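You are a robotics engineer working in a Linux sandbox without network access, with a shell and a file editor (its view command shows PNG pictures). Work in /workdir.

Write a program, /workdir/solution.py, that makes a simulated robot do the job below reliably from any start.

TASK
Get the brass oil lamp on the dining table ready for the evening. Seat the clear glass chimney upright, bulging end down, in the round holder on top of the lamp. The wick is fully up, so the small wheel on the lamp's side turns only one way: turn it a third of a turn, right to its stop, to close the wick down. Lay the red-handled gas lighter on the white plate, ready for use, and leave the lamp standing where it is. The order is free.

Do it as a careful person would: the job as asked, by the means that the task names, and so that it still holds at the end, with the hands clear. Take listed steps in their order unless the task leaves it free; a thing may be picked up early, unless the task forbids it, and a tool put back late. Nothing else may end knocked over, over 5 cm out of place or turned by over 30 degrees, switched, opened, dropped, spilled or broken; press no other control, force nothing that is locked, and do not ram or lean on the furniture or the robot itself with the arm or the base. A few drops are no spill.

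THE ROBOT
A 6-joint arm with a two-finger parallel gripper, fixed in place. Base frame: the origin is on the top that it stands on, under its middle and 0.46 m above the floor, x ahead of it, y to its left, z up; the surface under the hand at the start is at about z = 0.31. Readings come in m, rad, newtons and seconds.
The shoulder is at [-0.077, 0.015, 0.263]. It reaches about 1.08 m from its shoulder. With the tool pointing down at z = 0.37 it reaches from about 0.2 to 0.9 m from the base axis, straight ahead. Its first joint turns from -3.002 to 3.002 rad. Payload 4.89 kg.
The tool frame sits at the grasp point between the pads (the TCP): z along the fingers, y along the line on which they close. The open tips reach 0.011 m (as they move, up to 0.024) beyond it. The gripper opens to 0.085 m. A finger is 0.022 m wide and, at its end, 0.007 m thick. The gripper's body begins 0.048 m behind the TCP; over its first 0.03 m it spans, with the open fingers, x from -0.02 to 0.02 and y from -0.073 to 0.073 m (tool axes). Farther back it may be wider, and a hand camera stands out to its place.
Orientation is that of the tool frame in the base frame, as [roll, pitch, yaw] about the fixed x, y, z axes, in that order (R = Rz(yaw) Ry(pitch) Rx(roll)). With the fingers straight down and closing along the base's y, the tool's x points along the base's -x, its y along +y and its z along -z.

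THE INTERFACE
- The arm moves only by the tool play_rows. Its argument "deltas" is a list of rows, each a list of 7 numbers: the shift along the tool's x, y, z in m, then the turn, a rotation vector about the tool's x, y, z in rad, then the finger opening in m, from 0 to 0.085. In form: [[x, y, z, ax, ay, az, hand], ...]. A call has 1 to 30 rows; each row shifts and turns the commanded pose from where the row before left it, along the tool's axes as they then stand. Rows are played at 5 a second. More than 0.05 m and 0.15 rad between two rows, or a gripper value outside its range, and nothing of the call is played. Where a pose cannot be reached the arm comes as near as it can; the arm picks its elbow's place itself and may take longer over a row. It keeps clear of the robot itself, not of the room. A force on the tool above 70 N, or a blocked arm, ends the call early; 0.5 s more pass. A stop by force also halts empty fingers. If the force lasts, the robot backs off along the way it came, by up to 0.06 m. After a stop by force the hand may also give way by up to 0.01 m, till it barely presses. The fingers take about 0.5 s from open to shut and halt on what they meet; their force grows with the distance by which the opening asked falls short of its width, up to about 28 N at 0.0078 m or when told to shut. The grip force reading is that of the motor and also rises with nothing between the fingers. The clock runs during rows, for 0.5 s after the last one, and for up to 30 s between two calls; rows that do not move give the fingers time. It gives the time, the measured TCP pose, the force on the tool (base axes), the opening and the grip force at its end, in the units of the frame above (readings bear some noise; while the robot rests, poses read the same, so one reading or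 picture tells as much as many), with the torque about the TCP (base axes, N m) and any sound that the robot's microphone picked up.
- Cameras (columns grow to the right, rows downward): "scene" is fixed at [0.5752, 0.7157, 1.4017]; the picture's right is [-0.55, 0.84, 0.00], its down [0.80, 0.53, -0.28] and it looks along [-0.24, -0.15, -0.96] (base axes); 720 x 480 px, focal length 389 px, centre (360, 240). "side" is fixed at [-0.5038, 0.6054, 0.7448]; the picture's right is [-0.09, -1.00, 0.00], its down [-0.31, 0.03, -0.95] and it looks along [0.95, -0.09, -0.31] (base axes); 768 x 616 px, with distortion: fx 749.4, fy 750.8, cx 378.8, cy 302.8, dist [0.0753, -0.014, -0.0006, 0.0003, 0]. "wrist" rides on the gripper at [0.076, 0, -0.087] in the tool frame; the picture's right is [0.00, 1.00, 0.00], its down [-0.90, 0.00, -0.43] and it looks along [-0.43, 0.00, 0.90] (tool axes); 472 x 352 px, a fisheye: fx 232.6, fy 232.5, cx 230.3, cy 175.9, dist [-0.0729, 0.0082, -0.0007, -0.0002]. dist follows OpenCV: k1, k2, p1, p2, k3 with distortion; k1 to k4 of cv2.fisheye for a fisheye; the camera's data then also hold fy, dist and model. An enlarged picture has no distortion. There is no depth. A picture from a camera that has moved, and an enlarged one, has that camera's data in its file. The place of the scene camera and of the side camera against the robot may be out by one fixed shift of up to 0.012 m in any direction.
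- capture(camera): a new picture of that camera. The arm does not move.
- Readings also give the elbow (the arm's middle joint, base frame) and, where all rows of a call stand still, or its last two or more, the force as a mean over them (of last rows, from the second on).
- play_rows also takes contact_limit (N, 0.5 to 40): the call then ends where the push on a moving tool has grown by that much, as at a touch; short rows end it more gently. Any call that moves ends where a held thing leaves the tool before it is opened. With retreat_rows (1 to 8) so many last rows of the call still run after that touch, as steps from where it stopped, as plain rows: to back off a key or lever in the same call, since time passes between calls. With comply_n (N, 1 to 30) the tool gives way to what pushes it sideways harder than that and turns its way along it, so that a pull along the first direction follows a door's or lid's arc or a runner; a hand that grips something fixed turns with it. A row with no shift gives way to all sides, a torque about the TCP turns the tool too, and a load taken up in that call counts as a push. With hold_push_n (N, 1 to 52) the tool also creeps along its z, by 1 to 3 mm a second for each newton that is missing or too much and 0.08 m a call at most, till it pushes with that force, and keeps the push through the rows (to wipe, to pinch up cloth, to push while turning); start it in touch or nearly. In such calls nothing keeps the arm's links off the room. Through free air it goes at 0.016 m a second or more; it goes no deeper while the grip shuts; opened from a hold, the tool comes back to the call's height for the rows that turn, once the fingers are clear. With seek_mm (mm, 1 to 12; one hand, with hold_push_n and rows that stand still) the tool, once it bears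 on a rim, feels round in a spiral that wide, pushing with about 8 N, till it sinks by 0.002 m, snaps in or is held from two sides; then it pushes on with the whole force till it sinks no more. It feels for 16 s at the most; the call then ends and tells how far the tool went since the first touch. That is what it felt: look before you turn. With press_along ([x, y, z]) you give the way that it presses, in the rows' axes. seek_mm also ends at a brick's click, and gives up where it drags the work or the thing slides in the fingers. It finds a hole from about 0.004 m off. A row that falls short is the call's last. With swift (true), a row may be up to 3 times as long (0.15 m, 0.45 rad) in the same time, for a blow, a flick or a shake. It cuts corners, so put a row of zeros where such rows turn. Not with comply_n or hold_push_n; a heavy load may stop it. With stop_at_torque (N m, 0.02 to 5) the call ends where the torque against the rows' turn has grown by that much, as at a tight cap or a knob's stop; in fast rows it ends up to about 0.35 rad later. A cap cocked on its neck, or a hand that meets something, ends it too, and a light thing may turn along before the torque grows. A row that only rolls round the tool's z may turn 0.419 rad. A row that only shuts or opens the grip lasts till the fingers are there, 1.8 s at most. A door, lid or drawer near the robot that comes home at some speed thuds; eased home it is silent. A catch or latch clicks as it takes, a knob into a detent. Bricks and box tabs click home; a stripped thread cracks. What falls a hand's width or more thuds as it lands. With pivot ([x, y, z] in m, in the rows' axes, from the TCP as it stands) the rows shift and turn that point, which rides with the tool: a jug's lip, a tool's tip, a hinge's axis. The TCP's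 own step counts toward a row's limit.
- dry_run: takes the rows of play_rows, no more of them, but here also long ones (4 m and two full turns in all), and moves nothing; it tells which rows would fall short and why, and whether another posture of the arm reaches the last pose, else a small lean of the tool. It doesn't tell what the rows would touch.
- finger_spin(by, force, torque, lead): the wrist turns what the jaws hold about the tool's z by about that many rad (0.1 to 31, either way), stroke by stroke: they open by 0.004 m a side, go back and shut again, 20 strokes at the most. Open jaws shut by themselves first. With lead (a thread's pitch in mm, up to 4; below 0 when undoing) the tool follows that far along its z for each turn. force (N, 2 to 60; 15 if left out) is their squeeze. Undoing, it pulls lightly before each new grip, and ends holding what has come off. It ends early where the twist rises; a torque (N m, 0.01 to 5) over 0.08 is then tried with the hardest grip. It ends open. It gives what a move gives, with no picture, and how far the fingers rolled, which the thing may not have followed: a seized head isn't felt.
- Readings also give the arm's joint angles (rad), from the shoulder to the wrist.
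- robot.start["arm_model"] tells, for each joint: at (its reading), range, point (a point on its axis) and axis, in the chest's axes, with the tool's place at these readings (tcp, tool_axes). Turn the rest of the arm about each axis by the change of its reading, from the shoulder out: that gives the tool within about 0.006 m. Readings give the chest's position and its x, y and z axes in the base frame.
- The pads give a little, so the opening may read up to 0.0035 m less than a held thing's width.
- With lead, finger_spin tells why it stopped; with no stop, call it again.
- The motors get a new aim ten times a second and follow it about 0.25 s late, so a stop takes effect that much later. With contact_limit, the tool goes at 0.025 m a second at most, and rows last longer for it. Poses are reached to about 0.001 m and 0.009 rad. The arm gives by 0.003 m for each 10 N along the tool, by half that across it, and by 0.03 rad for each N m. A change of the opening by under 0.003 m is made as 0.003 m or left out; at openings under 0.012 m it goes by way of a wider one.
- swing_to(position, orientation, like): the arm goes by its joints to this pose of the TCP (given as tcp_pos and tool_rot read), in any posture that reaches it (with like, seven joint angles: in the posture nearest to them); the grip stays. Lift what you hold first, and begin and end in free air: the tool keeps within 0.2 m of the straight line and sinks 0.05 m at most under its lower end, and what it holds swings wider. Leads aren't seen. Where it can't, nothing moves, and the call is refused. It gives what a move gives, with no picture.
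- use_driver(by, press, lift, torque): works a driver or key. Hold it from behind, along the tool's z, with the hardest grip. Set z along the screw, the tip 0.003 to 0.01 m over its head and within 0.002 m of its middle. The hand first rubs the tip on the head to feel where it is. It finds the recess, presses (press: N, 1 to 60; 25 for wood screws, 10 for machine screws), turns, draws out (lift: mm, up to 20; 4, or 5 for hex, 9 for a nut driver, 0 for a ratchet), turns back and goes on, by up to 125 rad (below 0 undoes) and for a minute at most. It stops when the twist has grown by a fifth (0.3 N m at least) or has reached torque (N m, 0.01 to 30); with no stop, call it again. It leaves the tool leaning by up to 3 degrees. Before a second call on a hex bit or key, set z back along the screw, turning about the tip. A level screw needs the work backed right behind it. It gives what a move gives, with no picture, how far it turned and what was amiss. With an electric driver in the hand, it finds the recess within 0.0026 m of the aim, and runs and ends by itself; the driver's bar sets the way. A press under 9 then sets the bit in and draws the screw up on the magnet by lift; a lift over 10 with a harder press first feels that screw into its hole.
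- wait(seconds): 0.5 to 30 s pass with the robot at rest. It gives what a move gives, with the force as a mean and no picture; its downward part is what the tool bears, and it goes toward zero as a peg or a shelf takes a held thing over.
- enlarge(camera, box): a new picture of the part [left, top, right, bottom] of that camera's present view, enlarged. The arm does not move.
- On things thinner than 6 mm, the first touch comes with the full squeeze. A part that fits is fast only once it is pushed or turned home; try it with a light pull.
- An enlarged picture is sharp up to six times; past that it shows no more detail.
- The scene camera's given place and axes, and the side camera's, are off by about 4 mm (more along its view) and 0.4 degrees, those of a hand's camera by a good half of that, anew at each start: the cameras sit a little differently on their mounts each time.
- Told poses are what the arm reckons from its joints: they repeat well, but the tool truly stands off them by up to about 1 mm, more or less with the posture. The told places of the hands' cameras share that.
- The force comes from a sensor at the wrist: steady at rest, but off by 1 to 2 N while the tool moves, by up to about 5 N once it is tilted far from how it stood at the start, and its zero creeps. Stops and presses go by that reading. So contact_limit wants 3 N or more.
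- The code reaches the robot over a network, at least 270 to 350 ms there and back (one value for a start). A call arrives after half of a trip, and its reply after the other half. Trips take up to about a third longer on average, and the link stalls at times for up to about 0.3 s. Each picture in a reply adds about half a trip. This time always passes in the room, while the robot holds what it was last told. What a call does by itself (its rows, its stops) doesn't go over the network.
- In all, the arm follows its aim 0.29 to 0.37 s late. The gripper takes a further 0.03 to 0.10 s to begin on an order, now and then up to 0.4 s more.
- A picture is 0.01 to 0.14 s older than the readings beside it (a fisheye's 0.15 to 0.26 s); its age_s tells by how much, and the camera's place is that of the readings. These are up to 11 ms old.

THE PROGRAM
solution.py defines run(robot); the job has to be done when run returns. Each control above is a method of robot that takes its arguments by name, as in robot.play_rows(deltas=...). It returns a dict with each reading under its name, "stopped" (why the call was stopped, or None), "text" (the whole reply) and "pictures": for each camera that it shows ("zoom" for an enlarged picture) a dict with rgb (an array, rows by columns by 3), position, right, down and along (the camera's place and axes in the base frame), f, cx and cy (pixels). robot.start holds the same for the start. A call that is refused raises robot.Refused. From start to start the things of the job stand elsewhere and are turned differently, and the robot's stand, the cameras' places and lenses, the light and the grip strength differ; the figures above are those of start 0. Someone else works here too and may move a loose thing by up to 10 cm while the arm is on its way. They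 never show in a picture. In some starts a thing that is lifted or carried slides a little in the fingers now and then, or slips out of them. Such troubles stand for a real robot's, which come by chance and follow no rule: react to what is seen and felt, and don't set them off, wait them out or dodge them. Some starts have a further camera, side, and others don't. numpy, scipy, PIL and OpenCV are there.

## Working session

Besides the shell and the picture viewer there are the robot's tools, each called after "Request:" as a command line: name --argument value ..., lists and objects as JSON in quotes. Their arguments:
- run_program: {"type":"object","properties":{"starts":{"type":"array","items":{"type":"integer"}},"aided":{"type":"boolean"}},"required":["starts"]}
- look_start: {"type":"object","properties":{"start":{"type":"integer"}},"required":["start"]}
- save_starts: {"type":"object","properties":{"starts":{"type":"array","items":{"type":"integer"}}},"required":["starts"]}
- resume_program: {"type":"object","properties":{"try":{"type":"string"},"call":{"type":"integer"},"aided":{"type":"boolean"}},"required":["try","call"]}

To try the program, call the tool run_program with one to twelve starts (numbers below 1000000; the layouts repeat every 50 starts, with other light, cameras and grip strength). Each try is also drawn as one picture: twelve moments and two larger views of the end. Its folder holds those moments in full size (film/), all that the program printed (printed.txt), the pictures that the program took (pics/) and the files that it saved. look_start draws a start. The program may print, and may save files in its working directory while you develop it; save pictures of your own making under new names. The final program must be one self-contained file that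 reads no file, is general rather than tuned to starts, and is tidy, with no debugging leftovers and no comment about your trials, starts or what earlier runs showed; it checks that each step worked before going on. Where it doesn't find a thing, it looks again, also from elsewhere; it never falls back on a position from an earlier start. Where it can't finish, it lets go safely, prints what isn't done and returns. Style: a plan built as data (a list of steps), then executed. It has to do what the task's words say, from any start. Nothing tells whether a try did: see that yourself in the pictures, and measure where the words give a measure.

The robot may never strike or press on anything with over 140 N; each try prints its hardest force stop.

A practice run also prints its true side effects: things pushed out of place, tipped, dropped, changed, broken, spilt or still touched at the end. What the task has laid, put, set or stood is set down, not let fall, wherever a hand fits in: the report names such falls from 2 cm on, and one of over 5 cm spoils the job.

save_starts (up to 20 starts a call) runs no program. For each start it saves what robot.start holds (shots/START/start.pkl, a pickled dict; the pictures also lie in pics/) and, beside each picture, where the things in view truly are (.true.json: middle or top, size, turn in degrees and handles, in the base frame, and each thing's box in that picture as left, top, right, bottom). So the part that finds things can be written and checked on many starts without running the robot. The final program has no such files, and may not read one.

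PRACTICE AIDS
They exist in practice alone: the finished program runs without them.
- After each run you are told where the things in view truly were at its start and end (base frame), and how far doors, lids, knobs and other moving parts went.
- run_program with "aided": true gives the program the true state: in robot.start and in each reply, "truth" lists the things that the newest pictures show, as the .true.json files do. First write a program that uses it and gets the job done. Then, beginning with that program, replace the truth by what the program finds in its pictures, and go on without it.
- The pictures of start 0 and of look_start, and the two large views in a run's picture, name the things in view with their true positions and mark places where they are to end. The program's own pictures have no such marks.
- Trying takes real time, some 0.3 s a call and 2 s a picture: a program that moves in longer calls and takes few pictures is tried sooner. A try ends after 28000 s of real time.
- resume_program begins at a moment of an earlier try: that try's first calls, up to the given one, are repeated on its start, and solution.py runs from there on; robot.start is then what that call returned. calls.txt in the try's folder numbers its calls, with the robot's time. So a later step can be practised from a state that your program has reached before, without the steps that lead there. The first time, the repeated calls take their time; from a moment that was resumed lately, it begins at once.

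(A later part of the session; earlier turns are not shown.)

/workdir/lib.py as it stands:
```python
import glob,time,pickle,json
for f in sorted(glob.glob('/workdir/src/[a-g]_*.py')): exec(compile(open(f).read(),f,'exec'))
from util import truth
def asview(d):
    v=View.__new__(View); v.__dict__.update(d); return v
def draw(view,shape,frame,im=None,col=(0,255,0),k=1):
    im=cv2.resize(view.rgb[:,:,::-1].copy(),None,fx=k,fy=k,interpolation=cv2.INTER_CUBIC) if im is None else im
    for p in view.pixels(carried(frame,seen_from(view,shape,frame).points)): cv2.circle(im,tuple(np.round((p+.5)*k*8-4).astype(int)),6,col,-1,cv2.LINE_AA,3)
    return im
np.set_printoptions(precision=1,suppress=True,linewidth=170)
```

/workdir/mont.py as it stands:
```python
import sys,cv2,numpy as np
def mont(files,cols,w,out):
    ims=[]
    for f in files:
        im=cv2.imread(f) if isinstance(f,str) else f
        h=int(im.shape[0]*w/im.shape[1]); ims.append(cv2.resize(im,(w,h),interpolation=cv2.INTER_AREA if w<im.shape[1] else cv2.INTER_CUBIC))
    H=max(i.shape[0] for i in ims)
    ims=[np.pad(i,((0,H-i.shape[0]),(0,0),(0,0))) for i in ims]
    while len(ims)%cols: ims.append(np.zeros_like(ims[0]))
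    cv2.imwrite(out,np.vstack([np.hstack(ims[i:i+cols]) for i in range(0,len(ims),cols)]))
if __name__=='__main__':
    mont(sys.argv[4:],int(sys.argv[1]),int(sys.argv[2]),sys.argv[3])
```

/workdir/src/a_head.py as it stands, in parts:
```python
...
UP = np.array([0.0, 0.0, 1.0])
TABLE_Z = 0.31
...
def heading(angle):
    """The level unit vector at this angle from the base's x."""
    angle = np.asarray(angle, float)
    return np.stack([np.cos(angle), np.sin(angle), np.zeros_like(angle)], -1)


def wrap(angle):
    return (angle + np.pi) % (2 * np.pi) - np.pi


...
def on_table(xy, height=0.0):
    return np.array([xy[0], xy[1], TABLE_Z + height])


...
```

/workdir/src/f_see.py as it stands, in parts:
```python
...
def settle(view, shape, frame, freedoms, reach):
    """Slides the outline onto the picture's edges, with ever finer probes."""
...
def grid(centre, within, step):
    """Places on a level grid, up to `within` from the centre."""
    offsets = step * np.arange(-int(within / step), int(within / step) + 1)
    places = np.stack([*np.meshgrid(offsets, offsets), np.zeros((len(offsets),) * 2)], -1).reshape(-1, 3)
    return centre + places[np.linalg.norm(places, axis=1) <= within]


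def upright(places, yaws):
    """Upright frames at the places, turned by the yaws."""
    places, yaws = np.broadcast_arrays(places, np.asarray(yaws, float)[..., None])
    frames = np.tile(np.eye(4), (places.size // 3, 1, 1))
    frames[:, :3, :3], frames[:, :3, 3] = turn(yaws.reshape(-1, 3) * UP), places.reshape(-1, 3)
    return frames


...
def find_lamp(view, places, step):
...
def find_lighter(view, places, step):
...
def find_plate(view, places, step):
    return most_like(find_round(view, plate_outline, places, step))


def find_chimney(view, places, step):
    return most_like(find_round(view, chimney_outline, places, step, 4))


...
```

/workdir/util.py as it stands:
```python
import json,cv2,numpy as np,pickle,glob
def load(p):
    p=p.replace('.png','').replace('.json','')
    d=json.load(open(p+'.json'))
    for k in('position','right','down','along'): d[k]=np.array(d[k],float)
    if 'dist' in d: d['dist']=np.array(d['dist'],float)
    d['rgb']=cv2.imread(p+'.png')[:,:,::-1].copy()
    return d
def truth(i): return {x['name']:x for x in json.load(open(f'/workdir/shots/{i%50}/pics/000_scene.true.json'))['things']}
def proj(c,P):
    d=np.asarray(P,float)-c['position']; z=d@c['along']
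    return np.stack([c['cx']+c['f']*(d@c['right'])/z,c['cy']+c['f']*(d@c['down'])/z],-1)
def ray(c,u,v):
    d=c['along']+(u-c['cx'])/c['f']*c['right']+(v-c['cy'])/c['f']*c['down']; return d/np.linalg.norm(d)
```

```bash
cd /workdir && cat exp2.py; cat plan_test.py scene_test.py
```

```text
import json
def run(robot):
    arm=Arm(robot); arm.reply=robot.start
    T={}
    def upd():
        for x in arm.reply['truth']: T[x['name']]=x
    upd()
    g=T['oil lamp gallery']['top']
    a=90 if g[1]>0 else -45
    L=Layout((heading(np.radians(a))[:2],0.243))
    def sync():
        upd(); l=T['gas lighter']; ly=np.radians(l['yaw']); w=T['wick wheel']
        L.lamp=on_table(T['oil lamp gallery']['top']); L.wheel_yaw=np.arctan2(-w['axis'][1],-w['axis'][0]); L.chimney=on_table(T['lamp chimney']['centre'])
        L.lighter=on_table(l['centre'])-0.07*heading(ly); L.lighter_yaw=ly; L.plate=on_table(T['side plate']['centre'])
    sync()
    orig=arm.note
    def note(r):
        orig(r); arm.reply=r; old={k:dict(v) for k,v in T.items()}; upd()
        for k in ('lamp chimney','gas lighter','side plate'):
            if arm.width>0.044 and np.linalg.norm(np.subtract(old[k]['centre'],T[k]['centre']))>0.01: print('MOVED',k,old[k]['centre'],T[k]['centre'],old[k]['yaw'],T[k]['yaw'],'t',r['clock'],'tcp',r['tcp_pos'])
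    arm.note=note
    shots=[]
    def shot(tag,v):
        shots.append(dict(tag=tag,view=vars(v),tool=arm.tool.copy(),truth=json.loads(json.dumps(T))))
    def say(s):
        print(s,'t',arm.reply['clock'],'w',arm.width,'stop',arm.stopped,'wheel',T['wick wheel']['now'],T['oil lamp gallery']['top'],T['oil lamp gallery']['yaw'])
    def go(goal,**how): arm.follow(plan_way(L,arm.tool,goal,arm.opening,**how))
    try:
        shot('s_lamp',arm.enlarge('scene',ball_points(L.lamp+0.07*UP,0.1))); shot('s_chim',arm.enlarge('scene',ball_points(L.chimney+0.09*UP,0.1)))
        seen=[]
        for wanted in (-UP,-UP):
            p=view_pose(L,L.lamp+0.1*UP,0.21,arm.joints,wanted,seen); seen.append(p); go(p)
            shot('lamp',arm.enlarge('wrist',ball_points(L.lamp+0.09*UP,0.085)))
        shot('lamp_wide',arm.capture('wrist')); sync()
        slant,side,roll,stroke=plan_wheel(L,arm.joints)
        G=lambda r:wheel_grip(L,slant,side,r)
        arm.fingers(WHEEL_OPENING)
        go(backed_off(G(roll),0.05),without=['wheel']); shot('lamp_pre',arm.enlarge('wrist',ball_points(L.wheel(),0.05)))
        arm.follow([G(roll)],step=0.015)
        ax=heading(L.wheel_yaw)
        def rollnow(): return Rotation.from_matrix(arm.tool[:3,:3]@G(0)[:3,:3].T).as_rotvec()@ax
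        def tq():
            v=[]
            for _ in range(3):
                arm.rest(0.5); v.append((arm.torque+np.cross(arm.tool[:3,3]-L.wheel(),arm.force))@ax)
            return np.round(v,2)
        total=0
        while total<np.radians(135):
            arm.follow([G(r) for r in np.linspace(rollnow(),roll-stroke/2,7)[1:]])
            arm.fingers(0.0); r0=rollnow(); print(' grip',arm.width,tq())
            for n in range(5):
                end=min(roll+stroke/2,r0+np.radians(136)-total)
                if end-rollnow()<0.02: break
                arm.feel([G(r) for r in np.linspace(rollnow(),end,7)[1:]],twist=0.03,stop_at_torque=0.1); s=arm.stopped
                print('  total %.1f'%np.degrees(total+rollnow()-r0),'wheel',T['wick wheel']['now'],s and s[:50],tq(),np.round(arm.force,1))
                if not s: break
            total+=rollnow()-r0
            arm.fingers(WHEEL_OPENING)
        say('wheel done')
        arm.follow([G(roll)]); arm.follow([backed_off(G(roll),0.05)]); arm.fingers(OPEN)
        for n in range(2):
            sync(); old=L.lighter; pitch,side,roll=plan_lighter(L,arm.joints)
            grip=lighter_frame(L.lighter,L.lighter_yaw)@handle_grip(pitch,side,roll)
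            go(backed_off(grip,0.07)); shot('li_wide',arm.capture('wrist')); shot('li',arm.enlarge('wrist',ball_points(L.lighter+0.02*heading(L.lighter_yaw),0.09)))
            sync()
            if np.linalg.norm(old-L.lighter)<0.005: break
        arm.fingers(LIGHTER_OPENING); arm.follow([grip],step=0.015); arm.fingers(0.0); say('grip'); 
        arm.follow([shifted(grip,0.04*UP)],step=0.015); shot('li_held',arm.capture('wrist')); print(T['gas lighter'])
        H=handle_grip(pitch,side); runs=plate_runs(L,H,WAND_YAWS); k=best_of(plate_ease(L,H,runs),0.1*effort(runs[:,0],arm.joints),'plate')
        held=in_hand(lighter_balls(),np.linalg.inv(H)); L.lighter=None
        go(runs[k][0],held=held); shot('pl_wide',arm.capture('wrist')); shot('pl',arm.enlarge('wrist',ball_points(L.plate,0.12))); print(T['gas lighter'])
        sync(); L.lighter=None; runs=plate_runs(L,H,WAND_YAWS)
        arm.follow([runs[k][0],shifted(runs[k][1],0.015*UP)],step=0.015)
        arm.feel([shifted(runs[k][1],-0.015*UP)],step=0.002,contact_limit=3); say('touch'); print(arm.tool[:3,3]-runs[k][1][:3,3],T['gas lighter'])
        arm.fingers(0.04); print(T['gas lighter']); arm.follow([backed_off(arm.tool,0.07)],step=0.02); arm.fingers(OPEN); shot('li_done',arm.capture('wrist'))
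        for n in range(2):
            sync(); old=L.chimney
            lean,yaw,swing=plan_chimney(L); grip=neck_grip(L.chimney,yaw,lean)
            go(before_neck(grip)); shot('ch_wide',arm.capture('wrist')); shot('ch',arm.enlarge('wrist',ball_points(L.chimney+0.11*UP,0.075))); sync()
            if np.linalg.norm(old-L.chimney)<0.005: break
        arm.follow([backed_off(grip,0.045),grip],step=0.015)
        arm.fingers(0.0); say('grip')
        arm.follow([shifted(grip,0.01*UP),raised_neck(grip,0.14)],step=0.02); print(T['lamp chimney'])
        C=np.linalg.inv(grip)@pose(L.chimney,np.eye(3)); L.chimney=None
        heldpts=lambda:carried(arm.tool@C,np.vstack([ball_points(0.18*UP,0.027),ball_points(0.04*UP,0.05)]))
        shot('ch_held',arm.enlarge('wrist',heldpts()))
        seat=L.lamp+HOLDER_FLOOR*UP; down=neck_grip(seat,bearing(seat)+swing,lean)
        go(shifted(down,0.045*UP),upright=True,held=in_hand(chimney_balls(),C)); print(T['lamp chimney'])
        shot('ch_over',arm.enlarge('wrist',heldpts())); shot('lamp_thru',arm.enlarge('wrist',ball_points(L.lamp+0.1*UP,0.055)))
        arm.follow([shifted(down,0.02*UP)],step=0.01)
        arm.feel([shifted(down,-0.006*UP)],step=0.002,contact_limit=3); say('touch'); print(arm.tool[:3,3]-down[:3,3],T['lamp chimney'])
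        arm.fingers(OPEN)
        arm.follow([backed_off(down,0.045),before_neck(down)],step=0.02); shot('ch_done',arm.enlarge('wrist',ball_points(seat+0.1*UP,0.085))); print(T['lamp chimney'])
    except Trouble as e: print('TROUBLE',e,arm.reply['text'],T)
    import pickle; pickle.dump(shots,open('shots.pkl','wb'))
import time
for f in 'a_head b_arm c_things d_plan'.split(): exec(open(f'src/{f}.py').read())
from util import *
def true_layout(i):
    t=truth(i); a={21:-45,28:-45,27:-45,44:0}.get(i%50,90); l=t['gas lighter']; ly=np.radians(l['yaw'])
    return Layout((heading(np.radians(a))[:2],0.243),on_table(t['oil lamp gallery']['top']),np.radians(t['oil lamp gallery']['yaw']),on_table(t['lamp chimney']['centre']),on_table(l['centre'])-0.07*heading(ly),ly,on_table(t['side plate']['centre']))
if __name__=='__main__':
  for i in range(50):
    L=true_layout(i); s=pickle.load(open(f'shots/{i}/start.pkl','rb')); q=np.array(s['joint angles'])[[0,1,3,4,5,6]]
    out=str(i); t0=time.time()
    old=best_of; seen=[]
    def best_of(e,c,w):
        k=old(e,c,w); seen.append(e[k]); return k
    for name,fn in(('wheel',lambda:plan_wheel(L,q)),('lighter',lambda:plan_lighter(L,q)),('chim',lambda:plan_chimney(L))):
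        try:
            r=list(fn())
            if name=='chim': r[1]-=bearing(L.chimney)
            out+=f' | {name} '+' '.join('%d'%(round(np.degrees(x)) if not isinstance(x,int) else x) for x in r)+' e%.2f'%seen[-1]
        except Trouble as e: out+=f' | {e}'
    best_of=old
    print(out,'%.1fs'%(time.time()-t0))
from lib import *
import sys
R=[]
for i in range(50):
    s=pickle.load(open(f'shots/{i}/start.pkl','rb')); v=View(s['pictures']['scene']); t=truth(i); t0=time.time()
    sc,edge=find_table_edge(v)
    la=find_lamp(v,table_places(edge,0.007),0.007); li=find_lighter(v,table_places(edge,0.009),0.009); pl=find_plate(v,table_places(edge,0.01),0.01)
    ch=find_round(v,chimney_from_above,table_places(edge,0.0035),0.0035,4); ch.sort(key=lambda s:-s.score)
    l=t['gas lighter']; ly=np.radians(l['yaw'])
    d=la.place[:2]-t['oil lamp gallery']['top'][:2]
    e=lambda p,q:1000*np.linalg.norm(p[:2]-d-np.array(q)[:2])
    r=[np.degrees(np.arctan2(*edge[0][::-1])),1000*edge[1],100*sc,1000*np.linalg.norm(d),np.degrees(wrap(la.yaw-np.radians(t['oil lamp gallery']['yaw']))),100*la.score,
       e(li.place,np.array(l['centre'])-0.07*heading(ly)),np.degrees(wrap(li.yaw-ly)),100*li.score,e(pl.place,t['side plate']['centre']),100*pl.score,e(ch[0].place,t['lamp chimney']['centre']),100*ch[0].score,100*ch[1].score,time.time()-t0]
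    R.append(r)
    if r[3]>25 or abs(r[4])>6 or r[6]>15 or abs(r[7])>4 or r[9]>15 or r[11]>15 or abs(r[0]-90)>2 or r[12]-r[13]<8: print(i,np.array(r))
R=np.array(R); print('edge(a,d,s) lamp(e,yaw,s) lighter(e,yaw,s) plate(e,s) chim(e,s,s2) time'); print(R.min(0)); print(np.median(R,0)); print(R.max(0))
```

```bash
cd /workdir && cat > show_shots.py <<'EOF'
from lib import *
from mont import mont
import sys
d=sys.argv[1]
S=pickle.load(open(d+'/shots.pkl','rb'))
ims=[]
for s in S:
    v=asview(s['view']); im=v.rgb[:,:,::-1].copy()
    im=cv2.resize(im,(400,int(400*im.shape[0]/im.shape[1])),interpolation=cv2.INTER_AREA)
    cv2.putText(im,s['tag']+' %dx%d'%tuple(v.size),(5,15),0,0.5,(0,255,255),1); ims.append(im)
mont(ims,5,400,'m.png')
EOF
python3 show_shots.py runs/006_start8; ls runs
```

```text
004_start0
005_start0
006_start11
006_start19
006_start21
006_start29
006_start33
006_start8
```

View /workdir/m.png

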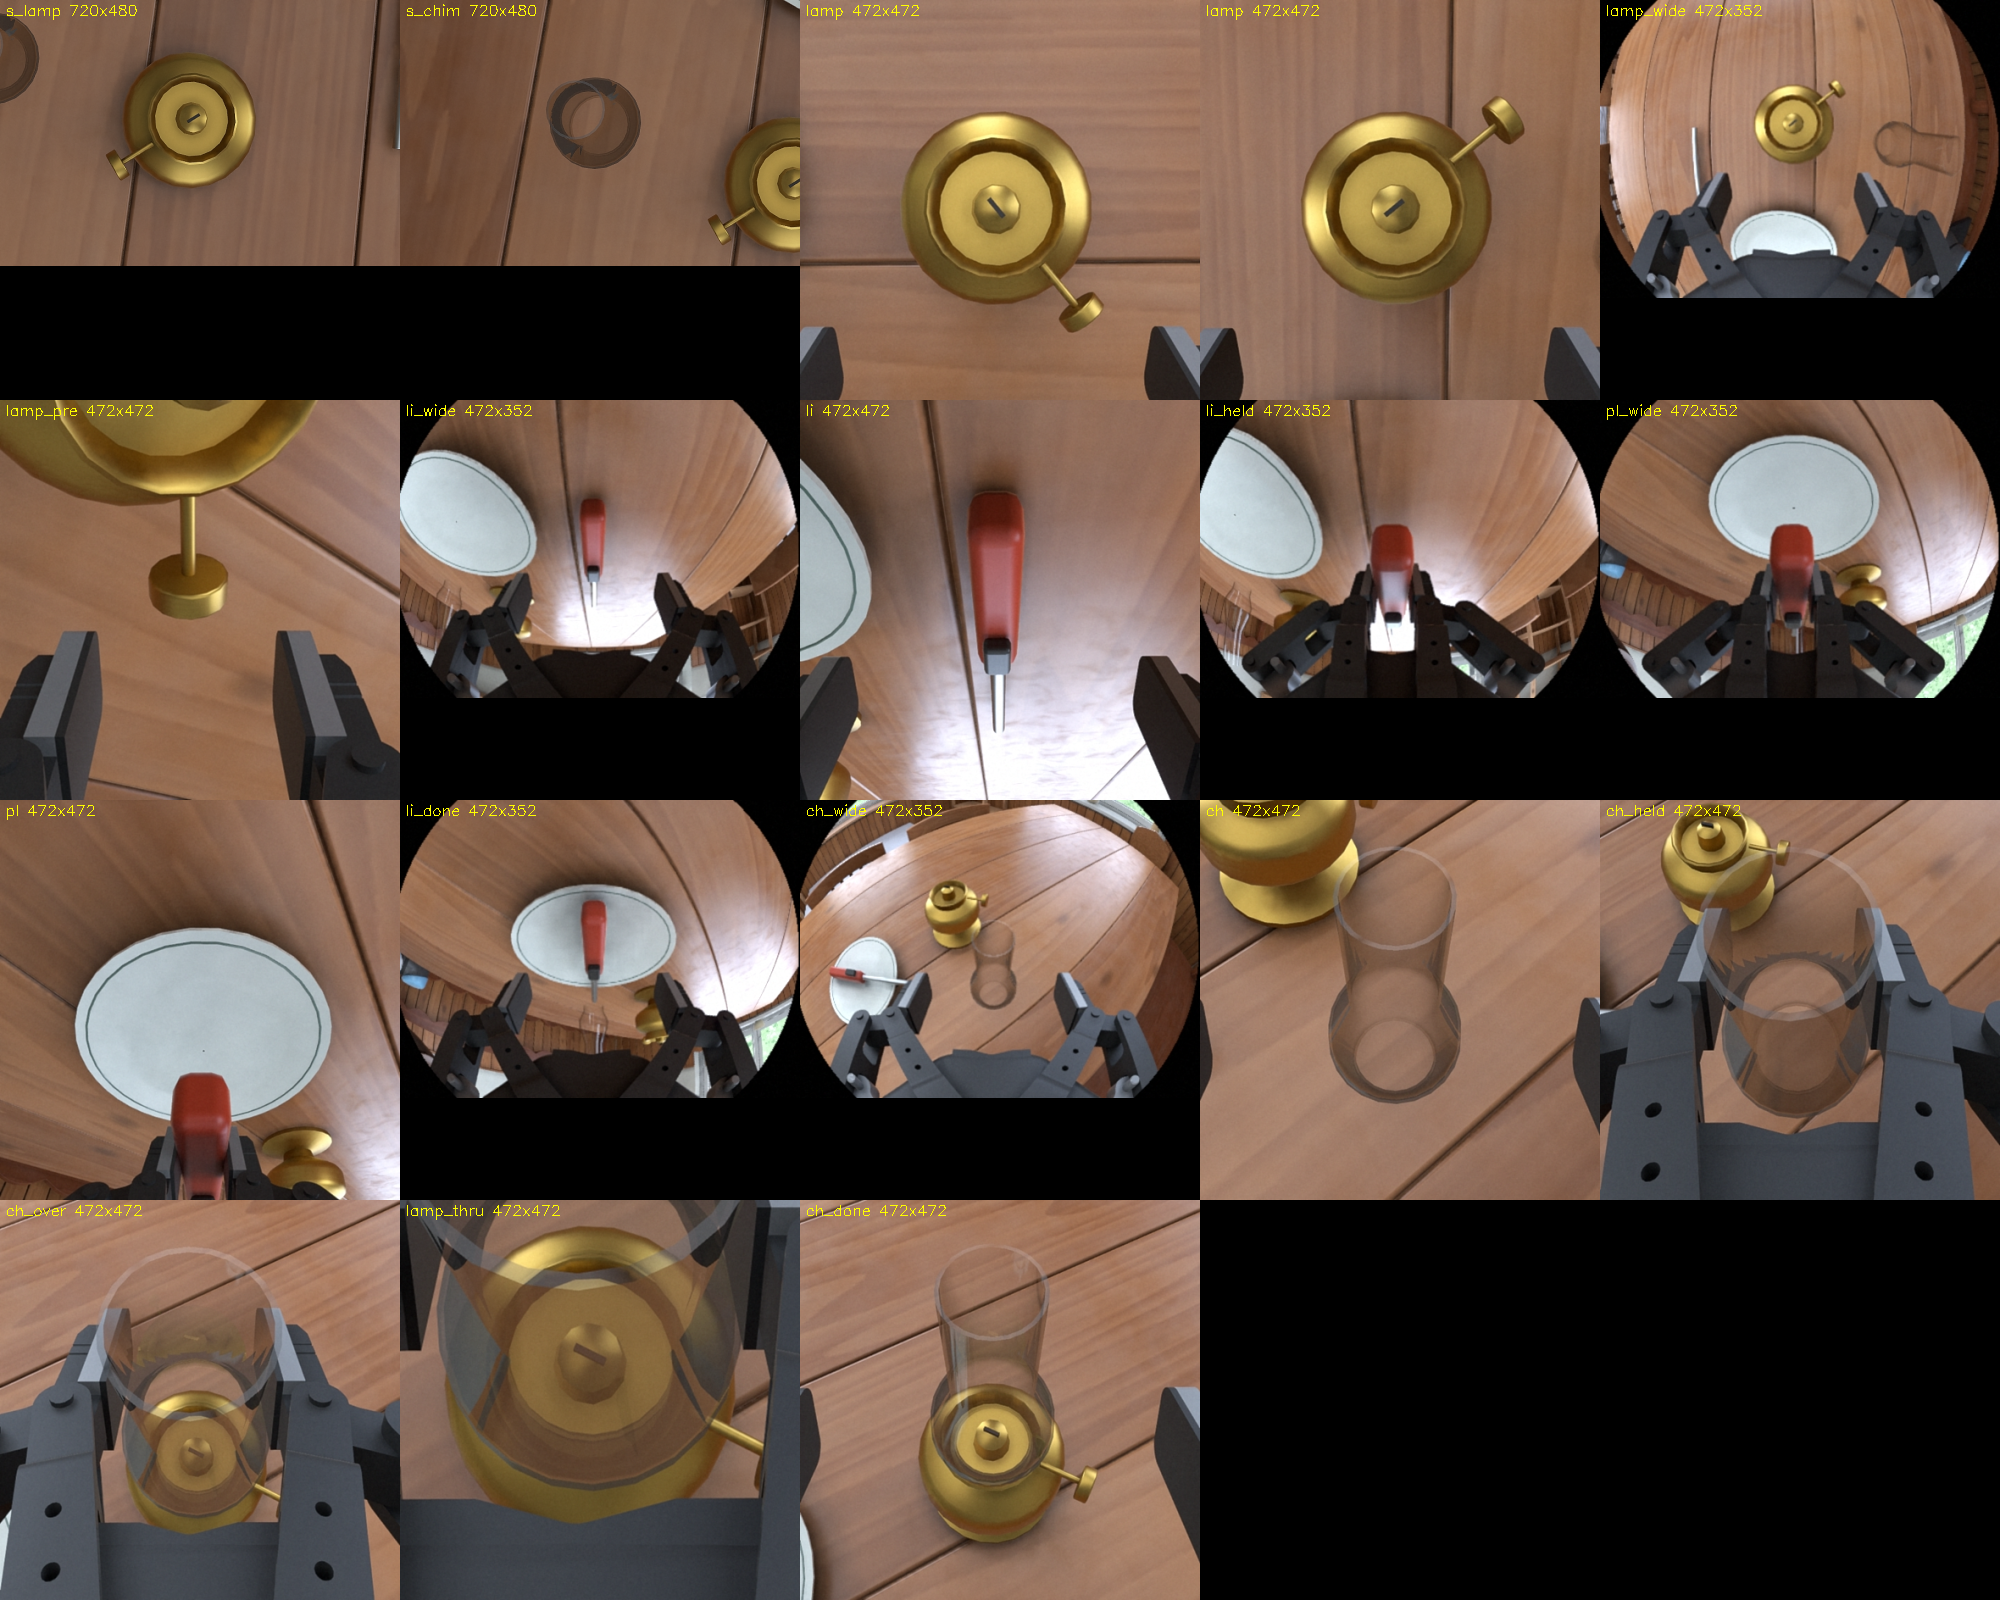

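```bash
cd /workdir && cat > wrist_test.py <<'EOF'
from lib import *
from mont import mont
import sys
ims=[]
def tr(T):
    l=T['gas lighter']; ly=np.radians(l['yaw'])
    return dict(lamp=on_table(T['oil lamp gallery']['top']),wy=np.radians(T['oil lamp gallery']['yaw']),li=on_table(l['centre'])-0.07*heading(ly),ly=ly,pl=on_table(T['side plate']['centre']),ch=on_table(T['lamp chimney']['centre']))
for d in sorted(glob.glob('runs/006_*')):
    S=pickle.load(open(d+'/shots.pkl','rb')); print(d)
    for s in S:
        v=asview(s['view']); t=tr(s['truth']); tag=s['tag']; t0=time.time(); R=s['tool'][:3,:3]
        def rep(r,p,y=None,shape=None):
            e=r.place-p
            print('  %-9s'%tag,'err',1000*e[:2],'tool',1000*e@R,'yaw %.1f'%np.degrees(wrap(r.yaw-y)) if y is not None else '','score %.2f'%r.score,'%.1fs'%(time.time()-t0))
            if tag in sys.argv[1:]: ims.append(draw(v,shape,r.frame))
        if tag in('lamp','lamp_wide','s_lamp'): rep(find_lamp(v,grid(t['lamp'],0.12,0.005),0.005),t['lamp'],t['wy'],lamp_outline)
        if tag in('lamp_pre',): rep(settle(v,lamp_outline,upright(t['lamp'],t['wy'])[0],[SHIFT_X,SHIFT_Y],0.004),t['lamp'],t['wy'],lamp_outline)
        if tag in('li','li_wide'): rep(find_lighter(v,grid(t['li'],0.12,0.007),0.007),t['li'],t['ly'],lighter_outline)
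        if tag in('pl','pl_wide'): rep(find_plate(v,grid(t['pl'],0.12,0.007),0.007),t['pl'],None,plate_outline)
        if tag in('ch','ch_wide','s_chim'): rep(find_chimney(v,grid(t['ch'],0.12,0.003),0.003),t['ch'],None,chimney_outline)
if ims: mont(ims,4,480,'m.png')
EOF
python3 wrist_test.py lamp
```

```text
runs/006_start11
  s_lamp    err [-2.4 15.4] tool [ 2.5 15.4 -0. ] yaw -0.9 score 0.52 0.7s
  s_chim    err [ 1.5 11.6] tool [-1.4 11.6 -0. ]  score 0.54 0.2s
  lamp      err [ 1.  -0.1] tool [-0.1  1.  -0. ] yaw -0.7 score 0.58 0.5s
  lamp      err [-0.2 -0.6] tool [0.2 0.6 0. ] yaw -0.7 score 0.58 0.5s
  lamp_wide err [ 0.7 -0.1] tool [ 0.7 -0.3  0.2] yaw -1.0 score 0.57 0.5s
  lamp_pre  err [ 1.2 -3.1] tool [ 2.4  2.2 -1. ] yaw 0.0 score 0.12 0.0s
  li_wide   err [ 0.2 -0.5] tool [0.1 0.5 0. ] yaw 0.3 score 0.33 0.5s
  li        err [-1.6 -0.5] tool [-1.6  0.3 -0.6] yaw -0.2 score 0.22 0.6s
  pl_wide   err [ 0.3 -0.4] tool [0.5 0.1 0.2]  score 0.38 0.1s
  pl        err [-0.4 -0.1] tool [-0.1  0.3 -0.1]  score 0.44 0.1s
  ch_wide   err [0.3 0. ] tool [0.1 0.3 0.2]  score 0.54 0.1s
  ch        err [ 0.4 -0.9] tool [-0.3  0.8 -0.5]  score 0.53 0.2s
runs/006_start19
  s_lamp    err [ 6.8 -5.7] tool [-6.8 -5.7  0. ] yaw -0.1 score 0.53 0.6s
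  s_chim    err [ 7.  -6.3] tool [-7.  -6.3  0. ]  score 0.61 0.2s
  lamp      err [0.8 2.9] tool [2.7 0.8 0.9] yaw -0.3 score 0.40 0.5s
  lamp      err [ 1.9 -1.6] tool [2.3 0.5 0.8] yaw -0.5 score 0.44 0.6s
  lamp_wide err [ 2.5 -1.2] tool [ 2.6 -0.3  0.9] yaw -0.4 score 0.57 0.6s
  lamp_pre  err [  0.2 -16.2] tool [16.  -0.2 -2.8] yaw 0.0 score 0.09 0.0s
  li_wide   err [4.3 1.7] tool [ 3.8 -2.5  0.7] yaw -0.6 score 0.33 0.6s
  li        err [3.5 1.3] tool [ 3.1 -1.9  0.5] yaw -0.4 score 0.28 0.5s
  pl_wide   err [ 4.6 -2.3] tool [ 5.1  0.6 -0. ]  score 0.30 0.1s
  pl        err [ 3.3 -3.2] tool [ 4.2  1.9 -0. ]  score 0.25 0.1s
  ch_wide   err [1.3 2.5] tool [ 1.6 -0.3  2.3]  score 0.53 0.2s
  ch        err [0.9 0.4] tool [0.4 0.5 0.6]  score 0.44 0.2s
runs/006_start21
  s_lamp    err [-4.5  3.3] tool [ 4.5  3.3 -0. ] yaw 0.1 score 0.39 0.6s
  s_chim    err [-5.4 -1.3] tool [ 5.4 -1.3  0. ]  score 0.57 0.2s
  lamp      err [-2.8 -0.1] tool [2.3 1.3 0.8] yaw 0.0 score 0.47 0.6s
  lamp      err [3.  0.1] tool [2.5 1.4 0.8] yaw 0.0 score 0.49 0.6s
  lamp_wide err [3.2 0.6] tool [3.  1.1 0.9] yaw 0.0 score 0.55 0.5s
  lamp_pre  err [3.5 5.2] tool [ 5.7  2.2 -1.6] yaw 0.0 score 0.10 0.0s
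  li_wide   err [3.6 0.4] tool [ 3.6  0.4 -0. ] yaw -0.4 score 0.26 0.6s
  li        err [ 3.3 -0.2] tool [ 3.2  0.9 -0. ] yaw -0.1 score 0.20 0.5s
  pl_wide   err [3.4 3.6] tool [ 4.9 -0.6 -0. ]  score 0.29 0.1s
  pl        err [4. 3.] tool [ 5.   0.3 -0. ]  score 0.29 0.1s
  ch_wide   err [-0.9 -3. ] tool [ 1.8 -0.   2.6]  score 0.44 0.2s
  ch        err [-1.4 -1.1] tool [0.8 1.1 1.2]  score 0.41 0.2s
runs/006_start29
  s_lamp    err [-3.7  0.2] tool [3.7 0.2 0. ] yaw 0.4 score 0.36 0.7s
  s_chim    err [-2.8  3.1] tool [2.8 3.1 0. ]  score 0.58 0.2s
  lamp      err [ 0.5 -0. ] tool [-0.   0.5  0. ] yaw 0.4 score 0.54 0.5s
  lamp      err [ 0.4 -0.1] tool [-0.1 -0.4 -0.1] yaw 0.3 score 0.52 0.6s
  lamp_wide err [ 0.5 -0.9] tool [ 0.6 -0.9 -0.1] yaw 0.7 score 0.51 0.7s
  lamp_pre  err [ 4.2 -7.7] tool [ 8.7  0.2 -1.5] yaw 0.0 score 0.08 0.0s
  li_wide   err [ 4.4 21.8] tool [-17.    0.2  14.3] yaw 1.2 score 0.29 0.6s
  li        err [ 4.2 20.8] tool [-16.3   0.2  13.6] yaw 1.2 score 0.28 0.5s
runs/006_start33
  s_lamp    err [ 3.3 11.8] tool [-3.3 11.8  0. ] yaw 0.1 score 0.45 0.6s
  s_chim    err [4.8 9.1] tool [-4.8  9.1  0. ]  score 0.44 0.2s
  lamp      err [0.9 3. ] tool [2.8 0.9 1. ] yaw 0.5 score 0.33 0.5s
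  lamp      err [ 4.1 -3.9] tool [ 5.2 -1.6  1.4] yaw 1.0 score 0.32 0.6s
  lamp_wide err [ 3.4 -3.5] tool [ 4.6 -1.3  1.2] yaw 0.9 score 0.44 0.6s
  lamp_pre  err [-3.6  0.1] tool [ 3.4 -0.8 -0.4] yaw 0.0 score 0.19 0.0s
  li_wide   err [-7.5 -1.4] tool [ 5.7 -1.4 -4.8] yaw -0.0 score 0.32 0.5s
  li        err [-7.2  0.1] tool [ 5.5  0.2 -4.6] yaw 1.1 score 0.16 0.5s
  pl_wide   err [-7.5  5.8] tool [ 7.1 -2.  -6. ]  score 0.43 0.1s
  pl        err [-6.9  5.7] tool [ 6.7 -1.6 -5.6]  score 0.40 0.1s
  ch_wide   err [0.6 3.3] tool [ 1.6 -1.9  2.2]  score 0.45 0.1s
  ch        err [-0.7  2.2] tool [ 0.6 -2.1  0.9]  score 0.33 0.2s
runs/006_start8
  s_lamp    err [-6.3 -8.8] tool [ 6.3 -8.8 -0. ] yaw -0.2 score 0.58 0.6s
  s_chim    err [-7.3 -9.3] tool [ 7.3 -9.3 -0. ]  score 0.59 0.2s
  lamp      err [-1.8  1.3] tool [ 1.2 -1.8  0.4] yaw 0.7 score 0.33 0.5s
  lamp      err [1.6 1.9] tool [ 1.5 -1.9  0.6] yaw 0.8 score 0.35 0.5s
  lamp_wide err [2.5 3. ] tool [ 2.4 -3.   0.9] yaw 0.4 score 0.50 0.5s
  lamp_pre  err [-0.9  0.5] tool [ 1.  -0.4 -0.3] yaw 0.0 score 0.13 0.0s
  li_wide   err [-1.  -1.7] tool [ 0.9 -1.7 -0.5] yaw 0.1 score 0.36 0.5s
  li        err [-0.4 -1.4] tool [ 0.4 -1.4 -0.2] yaw 0.2 score 0.30 0.5s
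  pl_wide   err [-1.1 -1.5] tool [-0.1 -1.8  0.1]  score 0.40 0.1s
  pl        err [ 0.4 -0.5] tool [-0.5 -0.1  0.3]  score 0.34 0.1s
  ch_wide   err [0.5 3.6] tool [ 1.8 -1.9  2.6]  score 0.57 0.1s
  ch        err [0.2 2.8] tool [ 1.3 -1.6  1.9]  score 0.50 0.1s
```

View /workdir/m.png

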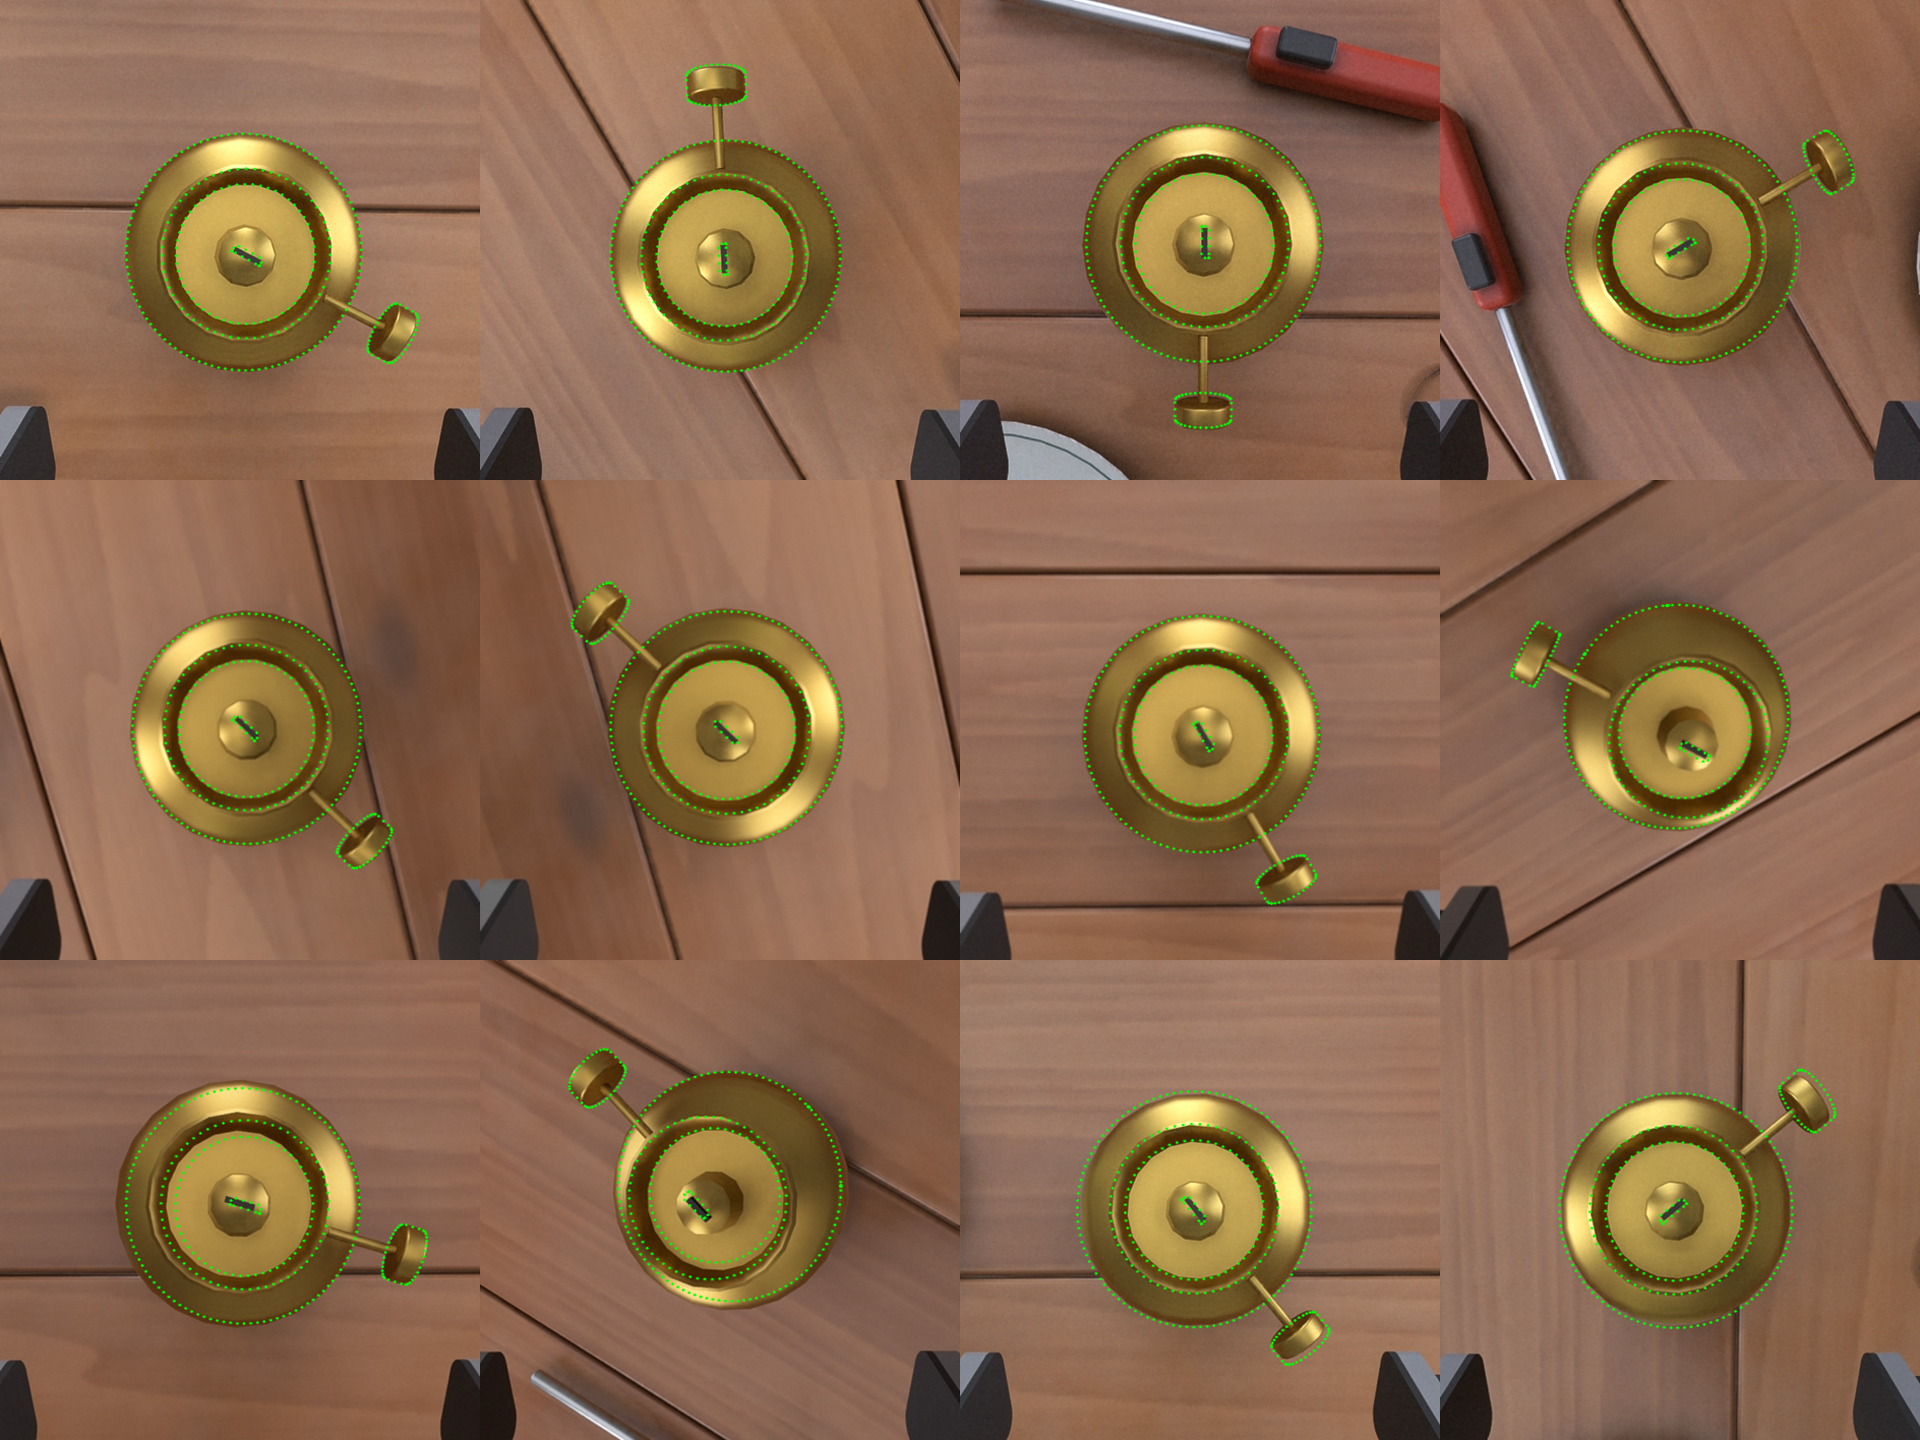

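```bash
cd /workdir && cat > cal_test.py <<'EOF'
from lib import *
from mont import mont
import sys
from wrist_util import tr
sizes={}
for i in range(50):
    for k,v in truth(i).items(): sizes.setdefault(k,set()).add(tuple(v.get('size',())))
print({k:v if len(v)<4 else len(v) for k,v in sizes.items()})
for d in sorted(glob.glob('runs/006_*')):
    S=pickle.load(open(d+'/shots.pkl','rb')); print(d)
    A=[];b=[]
    for s in S:
        if s['tag'] not in('lamp',): continue
        v=asview(s['view']); t=tr(s['truth']); R=s['tool'][:3,:3]
        r=find_lamp(v,grid(t['lamp'],0.05,0.005),0.005)
        r=settle(v,lamp_outline,r.frame,[SHIFT_X,SHIFT_Y,SHIFT_Z,SPIN],0.003)
        e=r.place-t['lamp']; print('   ',1000*e,1000*e@R,'%.2f'%r.score,'yaw %.1f'%np.degrees(wrap(r.yaw-t['wy'])))
        A.append(np.hstack([np.eye(3)[:,:2],-R])); b.append(r.place-TABLE_Z*UP)
    A.append(np.hstack([np.zeros((3,2)),0.15*np.eye(3)])); b.append(np.zeros(3))
    x=np.linalg.lstsq(np.vstack(A),np.concatenate(b),rcond=None)[0]; dl=x[2:]
    print('  lamp err',1000*(x[:2]-t['lamp'][:2]),'delta',1000*dl)
    for s in S:
        v=asview(s['view']); t=tr(s['truth']); tag=s['tag']; R=s['tool'][:3,:3]; v.position=v.position+R@dl
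        def rep(r,p,y=None,shape=None):
            e=r.place-p
            print('      %-9s'%tag,'err',1000*e[:2],'tool',1000*e@R,'yaw %.1f'%np.degrees(wrap(r.yaw-y)) if y is not None else '','score %.2f'%r.score)
        if tag in('lamp_wide',): rep(find_lamp(v,grid(t['lamp'],0.12,0.005),0.005),t['lamp'],t['wy'],lamp_outline)
        if tag in('li','li_wide'): rep(find_lighter(v,grid(t['li'],0.12,0.007),0.007),t['li'],t['ly'],lighter_outline)
        if tag in('pl_wide',): rep(find_plate(v,grid(t['pl'],0.12,0.007),0.007),t['pl'],None,plate_outline)
        if tag in('ch','ch_wide'): rep(find_chimney(v,grid(t['ch'],0.12,0.003),0.003),t['ch'],None,chimney_outline)
EOF
cat > wrist_util.py <<'EOF'
from lib import *
def tr(T):
    l=T['gas lighter']; ly=np.radians(l['yaw'])
    return dict(lamp=on_table(T['oil lamp gallery']['top']),wy=np.radians(T['oil lamp gallery']['yaw']),li=on_table(l['centre'])-0.07*heading(ly),ly=ly,pl=on_table(T['side plate']['centre']),ch=on_table(T['lamp chimney']['centre']))
EOF
python3 cal_test.py; python3 wrist_test.py li li_wide >/dev/null
```

```text
{'lamp chimney': {(0.072, 0.072, 0.18)}, 'oil lamp gallery': {(0.008, 0.008)}, 'wick wheel': {()}, 'gas lighter': {(0.25, 0.022, 0.028)}, 'side plate': {(0.2, 0.2, 0.024)}, 'oil lamp': {(0.1, 0.1, 0.107)}}
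runs/006_start11
    [ 1.1 -0.2 -0.7] [-0.5  1.1  0.6] 0.59 yaw -0.5
    [-0.2 -0.7 -0.8] [-0.1  0.7  0.8] 0.59 yaw -0.5
  lamp err [ 0.3 -0.1] delta [ 0.4 -0.7 -0.7]
      lamp_wide err [1.2 0.4] tool [ 0.8 -0.9  0.3] yaw -0.9 score 0.58
      li_wide   err [-0.4  0.2] tool [-0.3 -0.2 -0.1] yaw 0.3 score 0.32
      li        err [-1.5  0.3] tool [-1.4 -0.5 -0.5] yaw -0.3 score 0.21
      pl_wide   err [ 0.9 -0.2] tool [ 0.7 -0.6  0.3]  score 0.37
      ch_wide   err [-0.4  0.5] tool [ 0.1 -0.6  0.2]  score 0.54
      ch        err [-0.2 -0.6] tool [-0.3  0.1 -0.5]  score 0.54
runs/006_start19
    [0.6 2.8 4.2] [ 4.   0.7 -3. ] 0.59 yaw -0.3
    [ 1.7 -1.3  3.6] [ 3.2  0.2 -2.8] 0.58 yaw -0.2
  lamp err [0.  0.5] delta [-3.4 -0.7  2.9]
      lamp_wide err [0.9 0.9] tool [ 0.3 -1.2  0.1] yaw -0.4 score 0.59
      li_wide   err [-1.3  3.8] tool [-2.1 -3.3  0.9] yaw -0.5 score 0.33
      li        err [0.3 2.5] tool [-0.2 -2.4  0.6] yaw -0.4 score 0.27
      pl_wide   err [1.8 0.1] tool [ 1.7 -0.7 -0. ]  score 0.40
      ch_wide   err [-0.2  0.7] tool [ 0.2 -0.6  0.3]  score 0.59
      ch        err [-0.2 -0.2] tool [-0.1 -0.1 -0.2]  score 0.65
runs/006_start21
    [-2.7 -0.1  3.1] [ 3.3  1.2 -2.1] 0.56 yaw 0.0
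    [ 2.9 -0.   2.8] [ 3.2  1.5 -1.9] 0.57 yaw -0.1
  lamp err [ 0.1 -0.1] delta [-3.2 -1.4  2. ]
      lamp_wide err [0.5 0.3] tool [ 0.5 -0.   0.2] yaw 0.0 score 0.55
      li_wide   err [0.2 1. ] tool [ 0.4 -1.   0. ] yaw -0.3 score 0.29
      li        err [0.3 0.6] tool [ 0.4 -0.5 -0. ] yaw -0.2 score 0.23
      pl_wide   err [0.3 1.6] tool [ 1.3 -1.  -0. ]  score 0.38
      ch_wide   err [ 0.8 -1.8] tool [ 0.9 -1.3  1.3]  score 0.46
      ch        err [ 0.4 -0.1] tool [-0.  -0.4 -0. ]  score 0.46
runs/006_start29
    [0.4 0.1 1.6] [ 0.6  0.5 -1.5] 0.56 yaw 0.2
    [ 0.3 -0.3  1.9] [ 0.2 -0.2 -1.9] 0.54 yaw 0.3
  lamp err [0.4 0.1] delta [-0.5 -0.1  1.7]
      lamp_wide err [ 0.5 -0.7] tool [ 0.4 -0.7 -0.1] yaw 0.7 score 0.51
      li_wide   err [ 4.4 20.8] tool [-16.2   0.   13.7] yaw 1.2 score 0.29
      li        err [ 4.4 20.8] tool [-16.3   0.   13.7] yaw 1.2 score 0.28
runs/006_start33
    [-1.1  3.7  8.5] [ 6.3 -0.9 -6.8] 0.59 yaw 0.2
    [ 1.9 -3.9  8. ] [ 5.7 -1.5 -6.8] 0.55 yaw 0.1
  lamp err [0.2 0.3] delta [-5.9  1.2  6.8]
      lamp_wide err [0.7 0.1] tool [ 0.2 -0.6  0.2] yaw 0.5 score 0.55
      li_wide   err [-0.5 -0.2] tool [ 0.4 -0.2 -0.3] yaw 0.1 score 0.35
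      li        err [0.2 1.1] tool [-0.2  1.1  0.1] yaw 1.1 score 0.19
      pl_wide   err [-1.4  0.1] tool [ 0.8 -1.  -0.6]  score 0.49
      ch_wide   err [0.2 1.4] tool [ 0.6 -0.8  0.9]  score 0.53
      ch        err [0.  0.3] tool [ 0.1 -0.2  0.2]  score 0.54
runs/006_start8
    [-1.2  1.5 -6.7] [-0.8 -1.3  6.8] 0.58 yaw 0.3
    [ 2.4  2.2 -6.3] [ 0.2 -2.1  6.7] 0.59 yaw 0.2
  lamp err [0.9 0. ] delta [ 0.7  2.1 -6.5]
      lamp_wide err [1.5 0.6] tool [ 1.4 -0.6  0.5] yaw -0.0 score 0.58
      li_wide   err [-0.5  0.5] tool [ 0.4  0.5 -0.2] yaw 0.4 score 0.33
      li        err [-0.   1.1] tool [ 0.   1.1 -0. ] yaw 0.2 score 0.22
      pl_wide   err [-1.1  0.8] tool [ 1.2 -0.1 -0.7]  score 0.45
      ch_wide   err [0.5 0.4] tool [0.4 0.1 0.5]  score 0.58
      ch        err [ 0.1 -0.7] tool [-0.3  0.5 -0.4]  score 0.65
```

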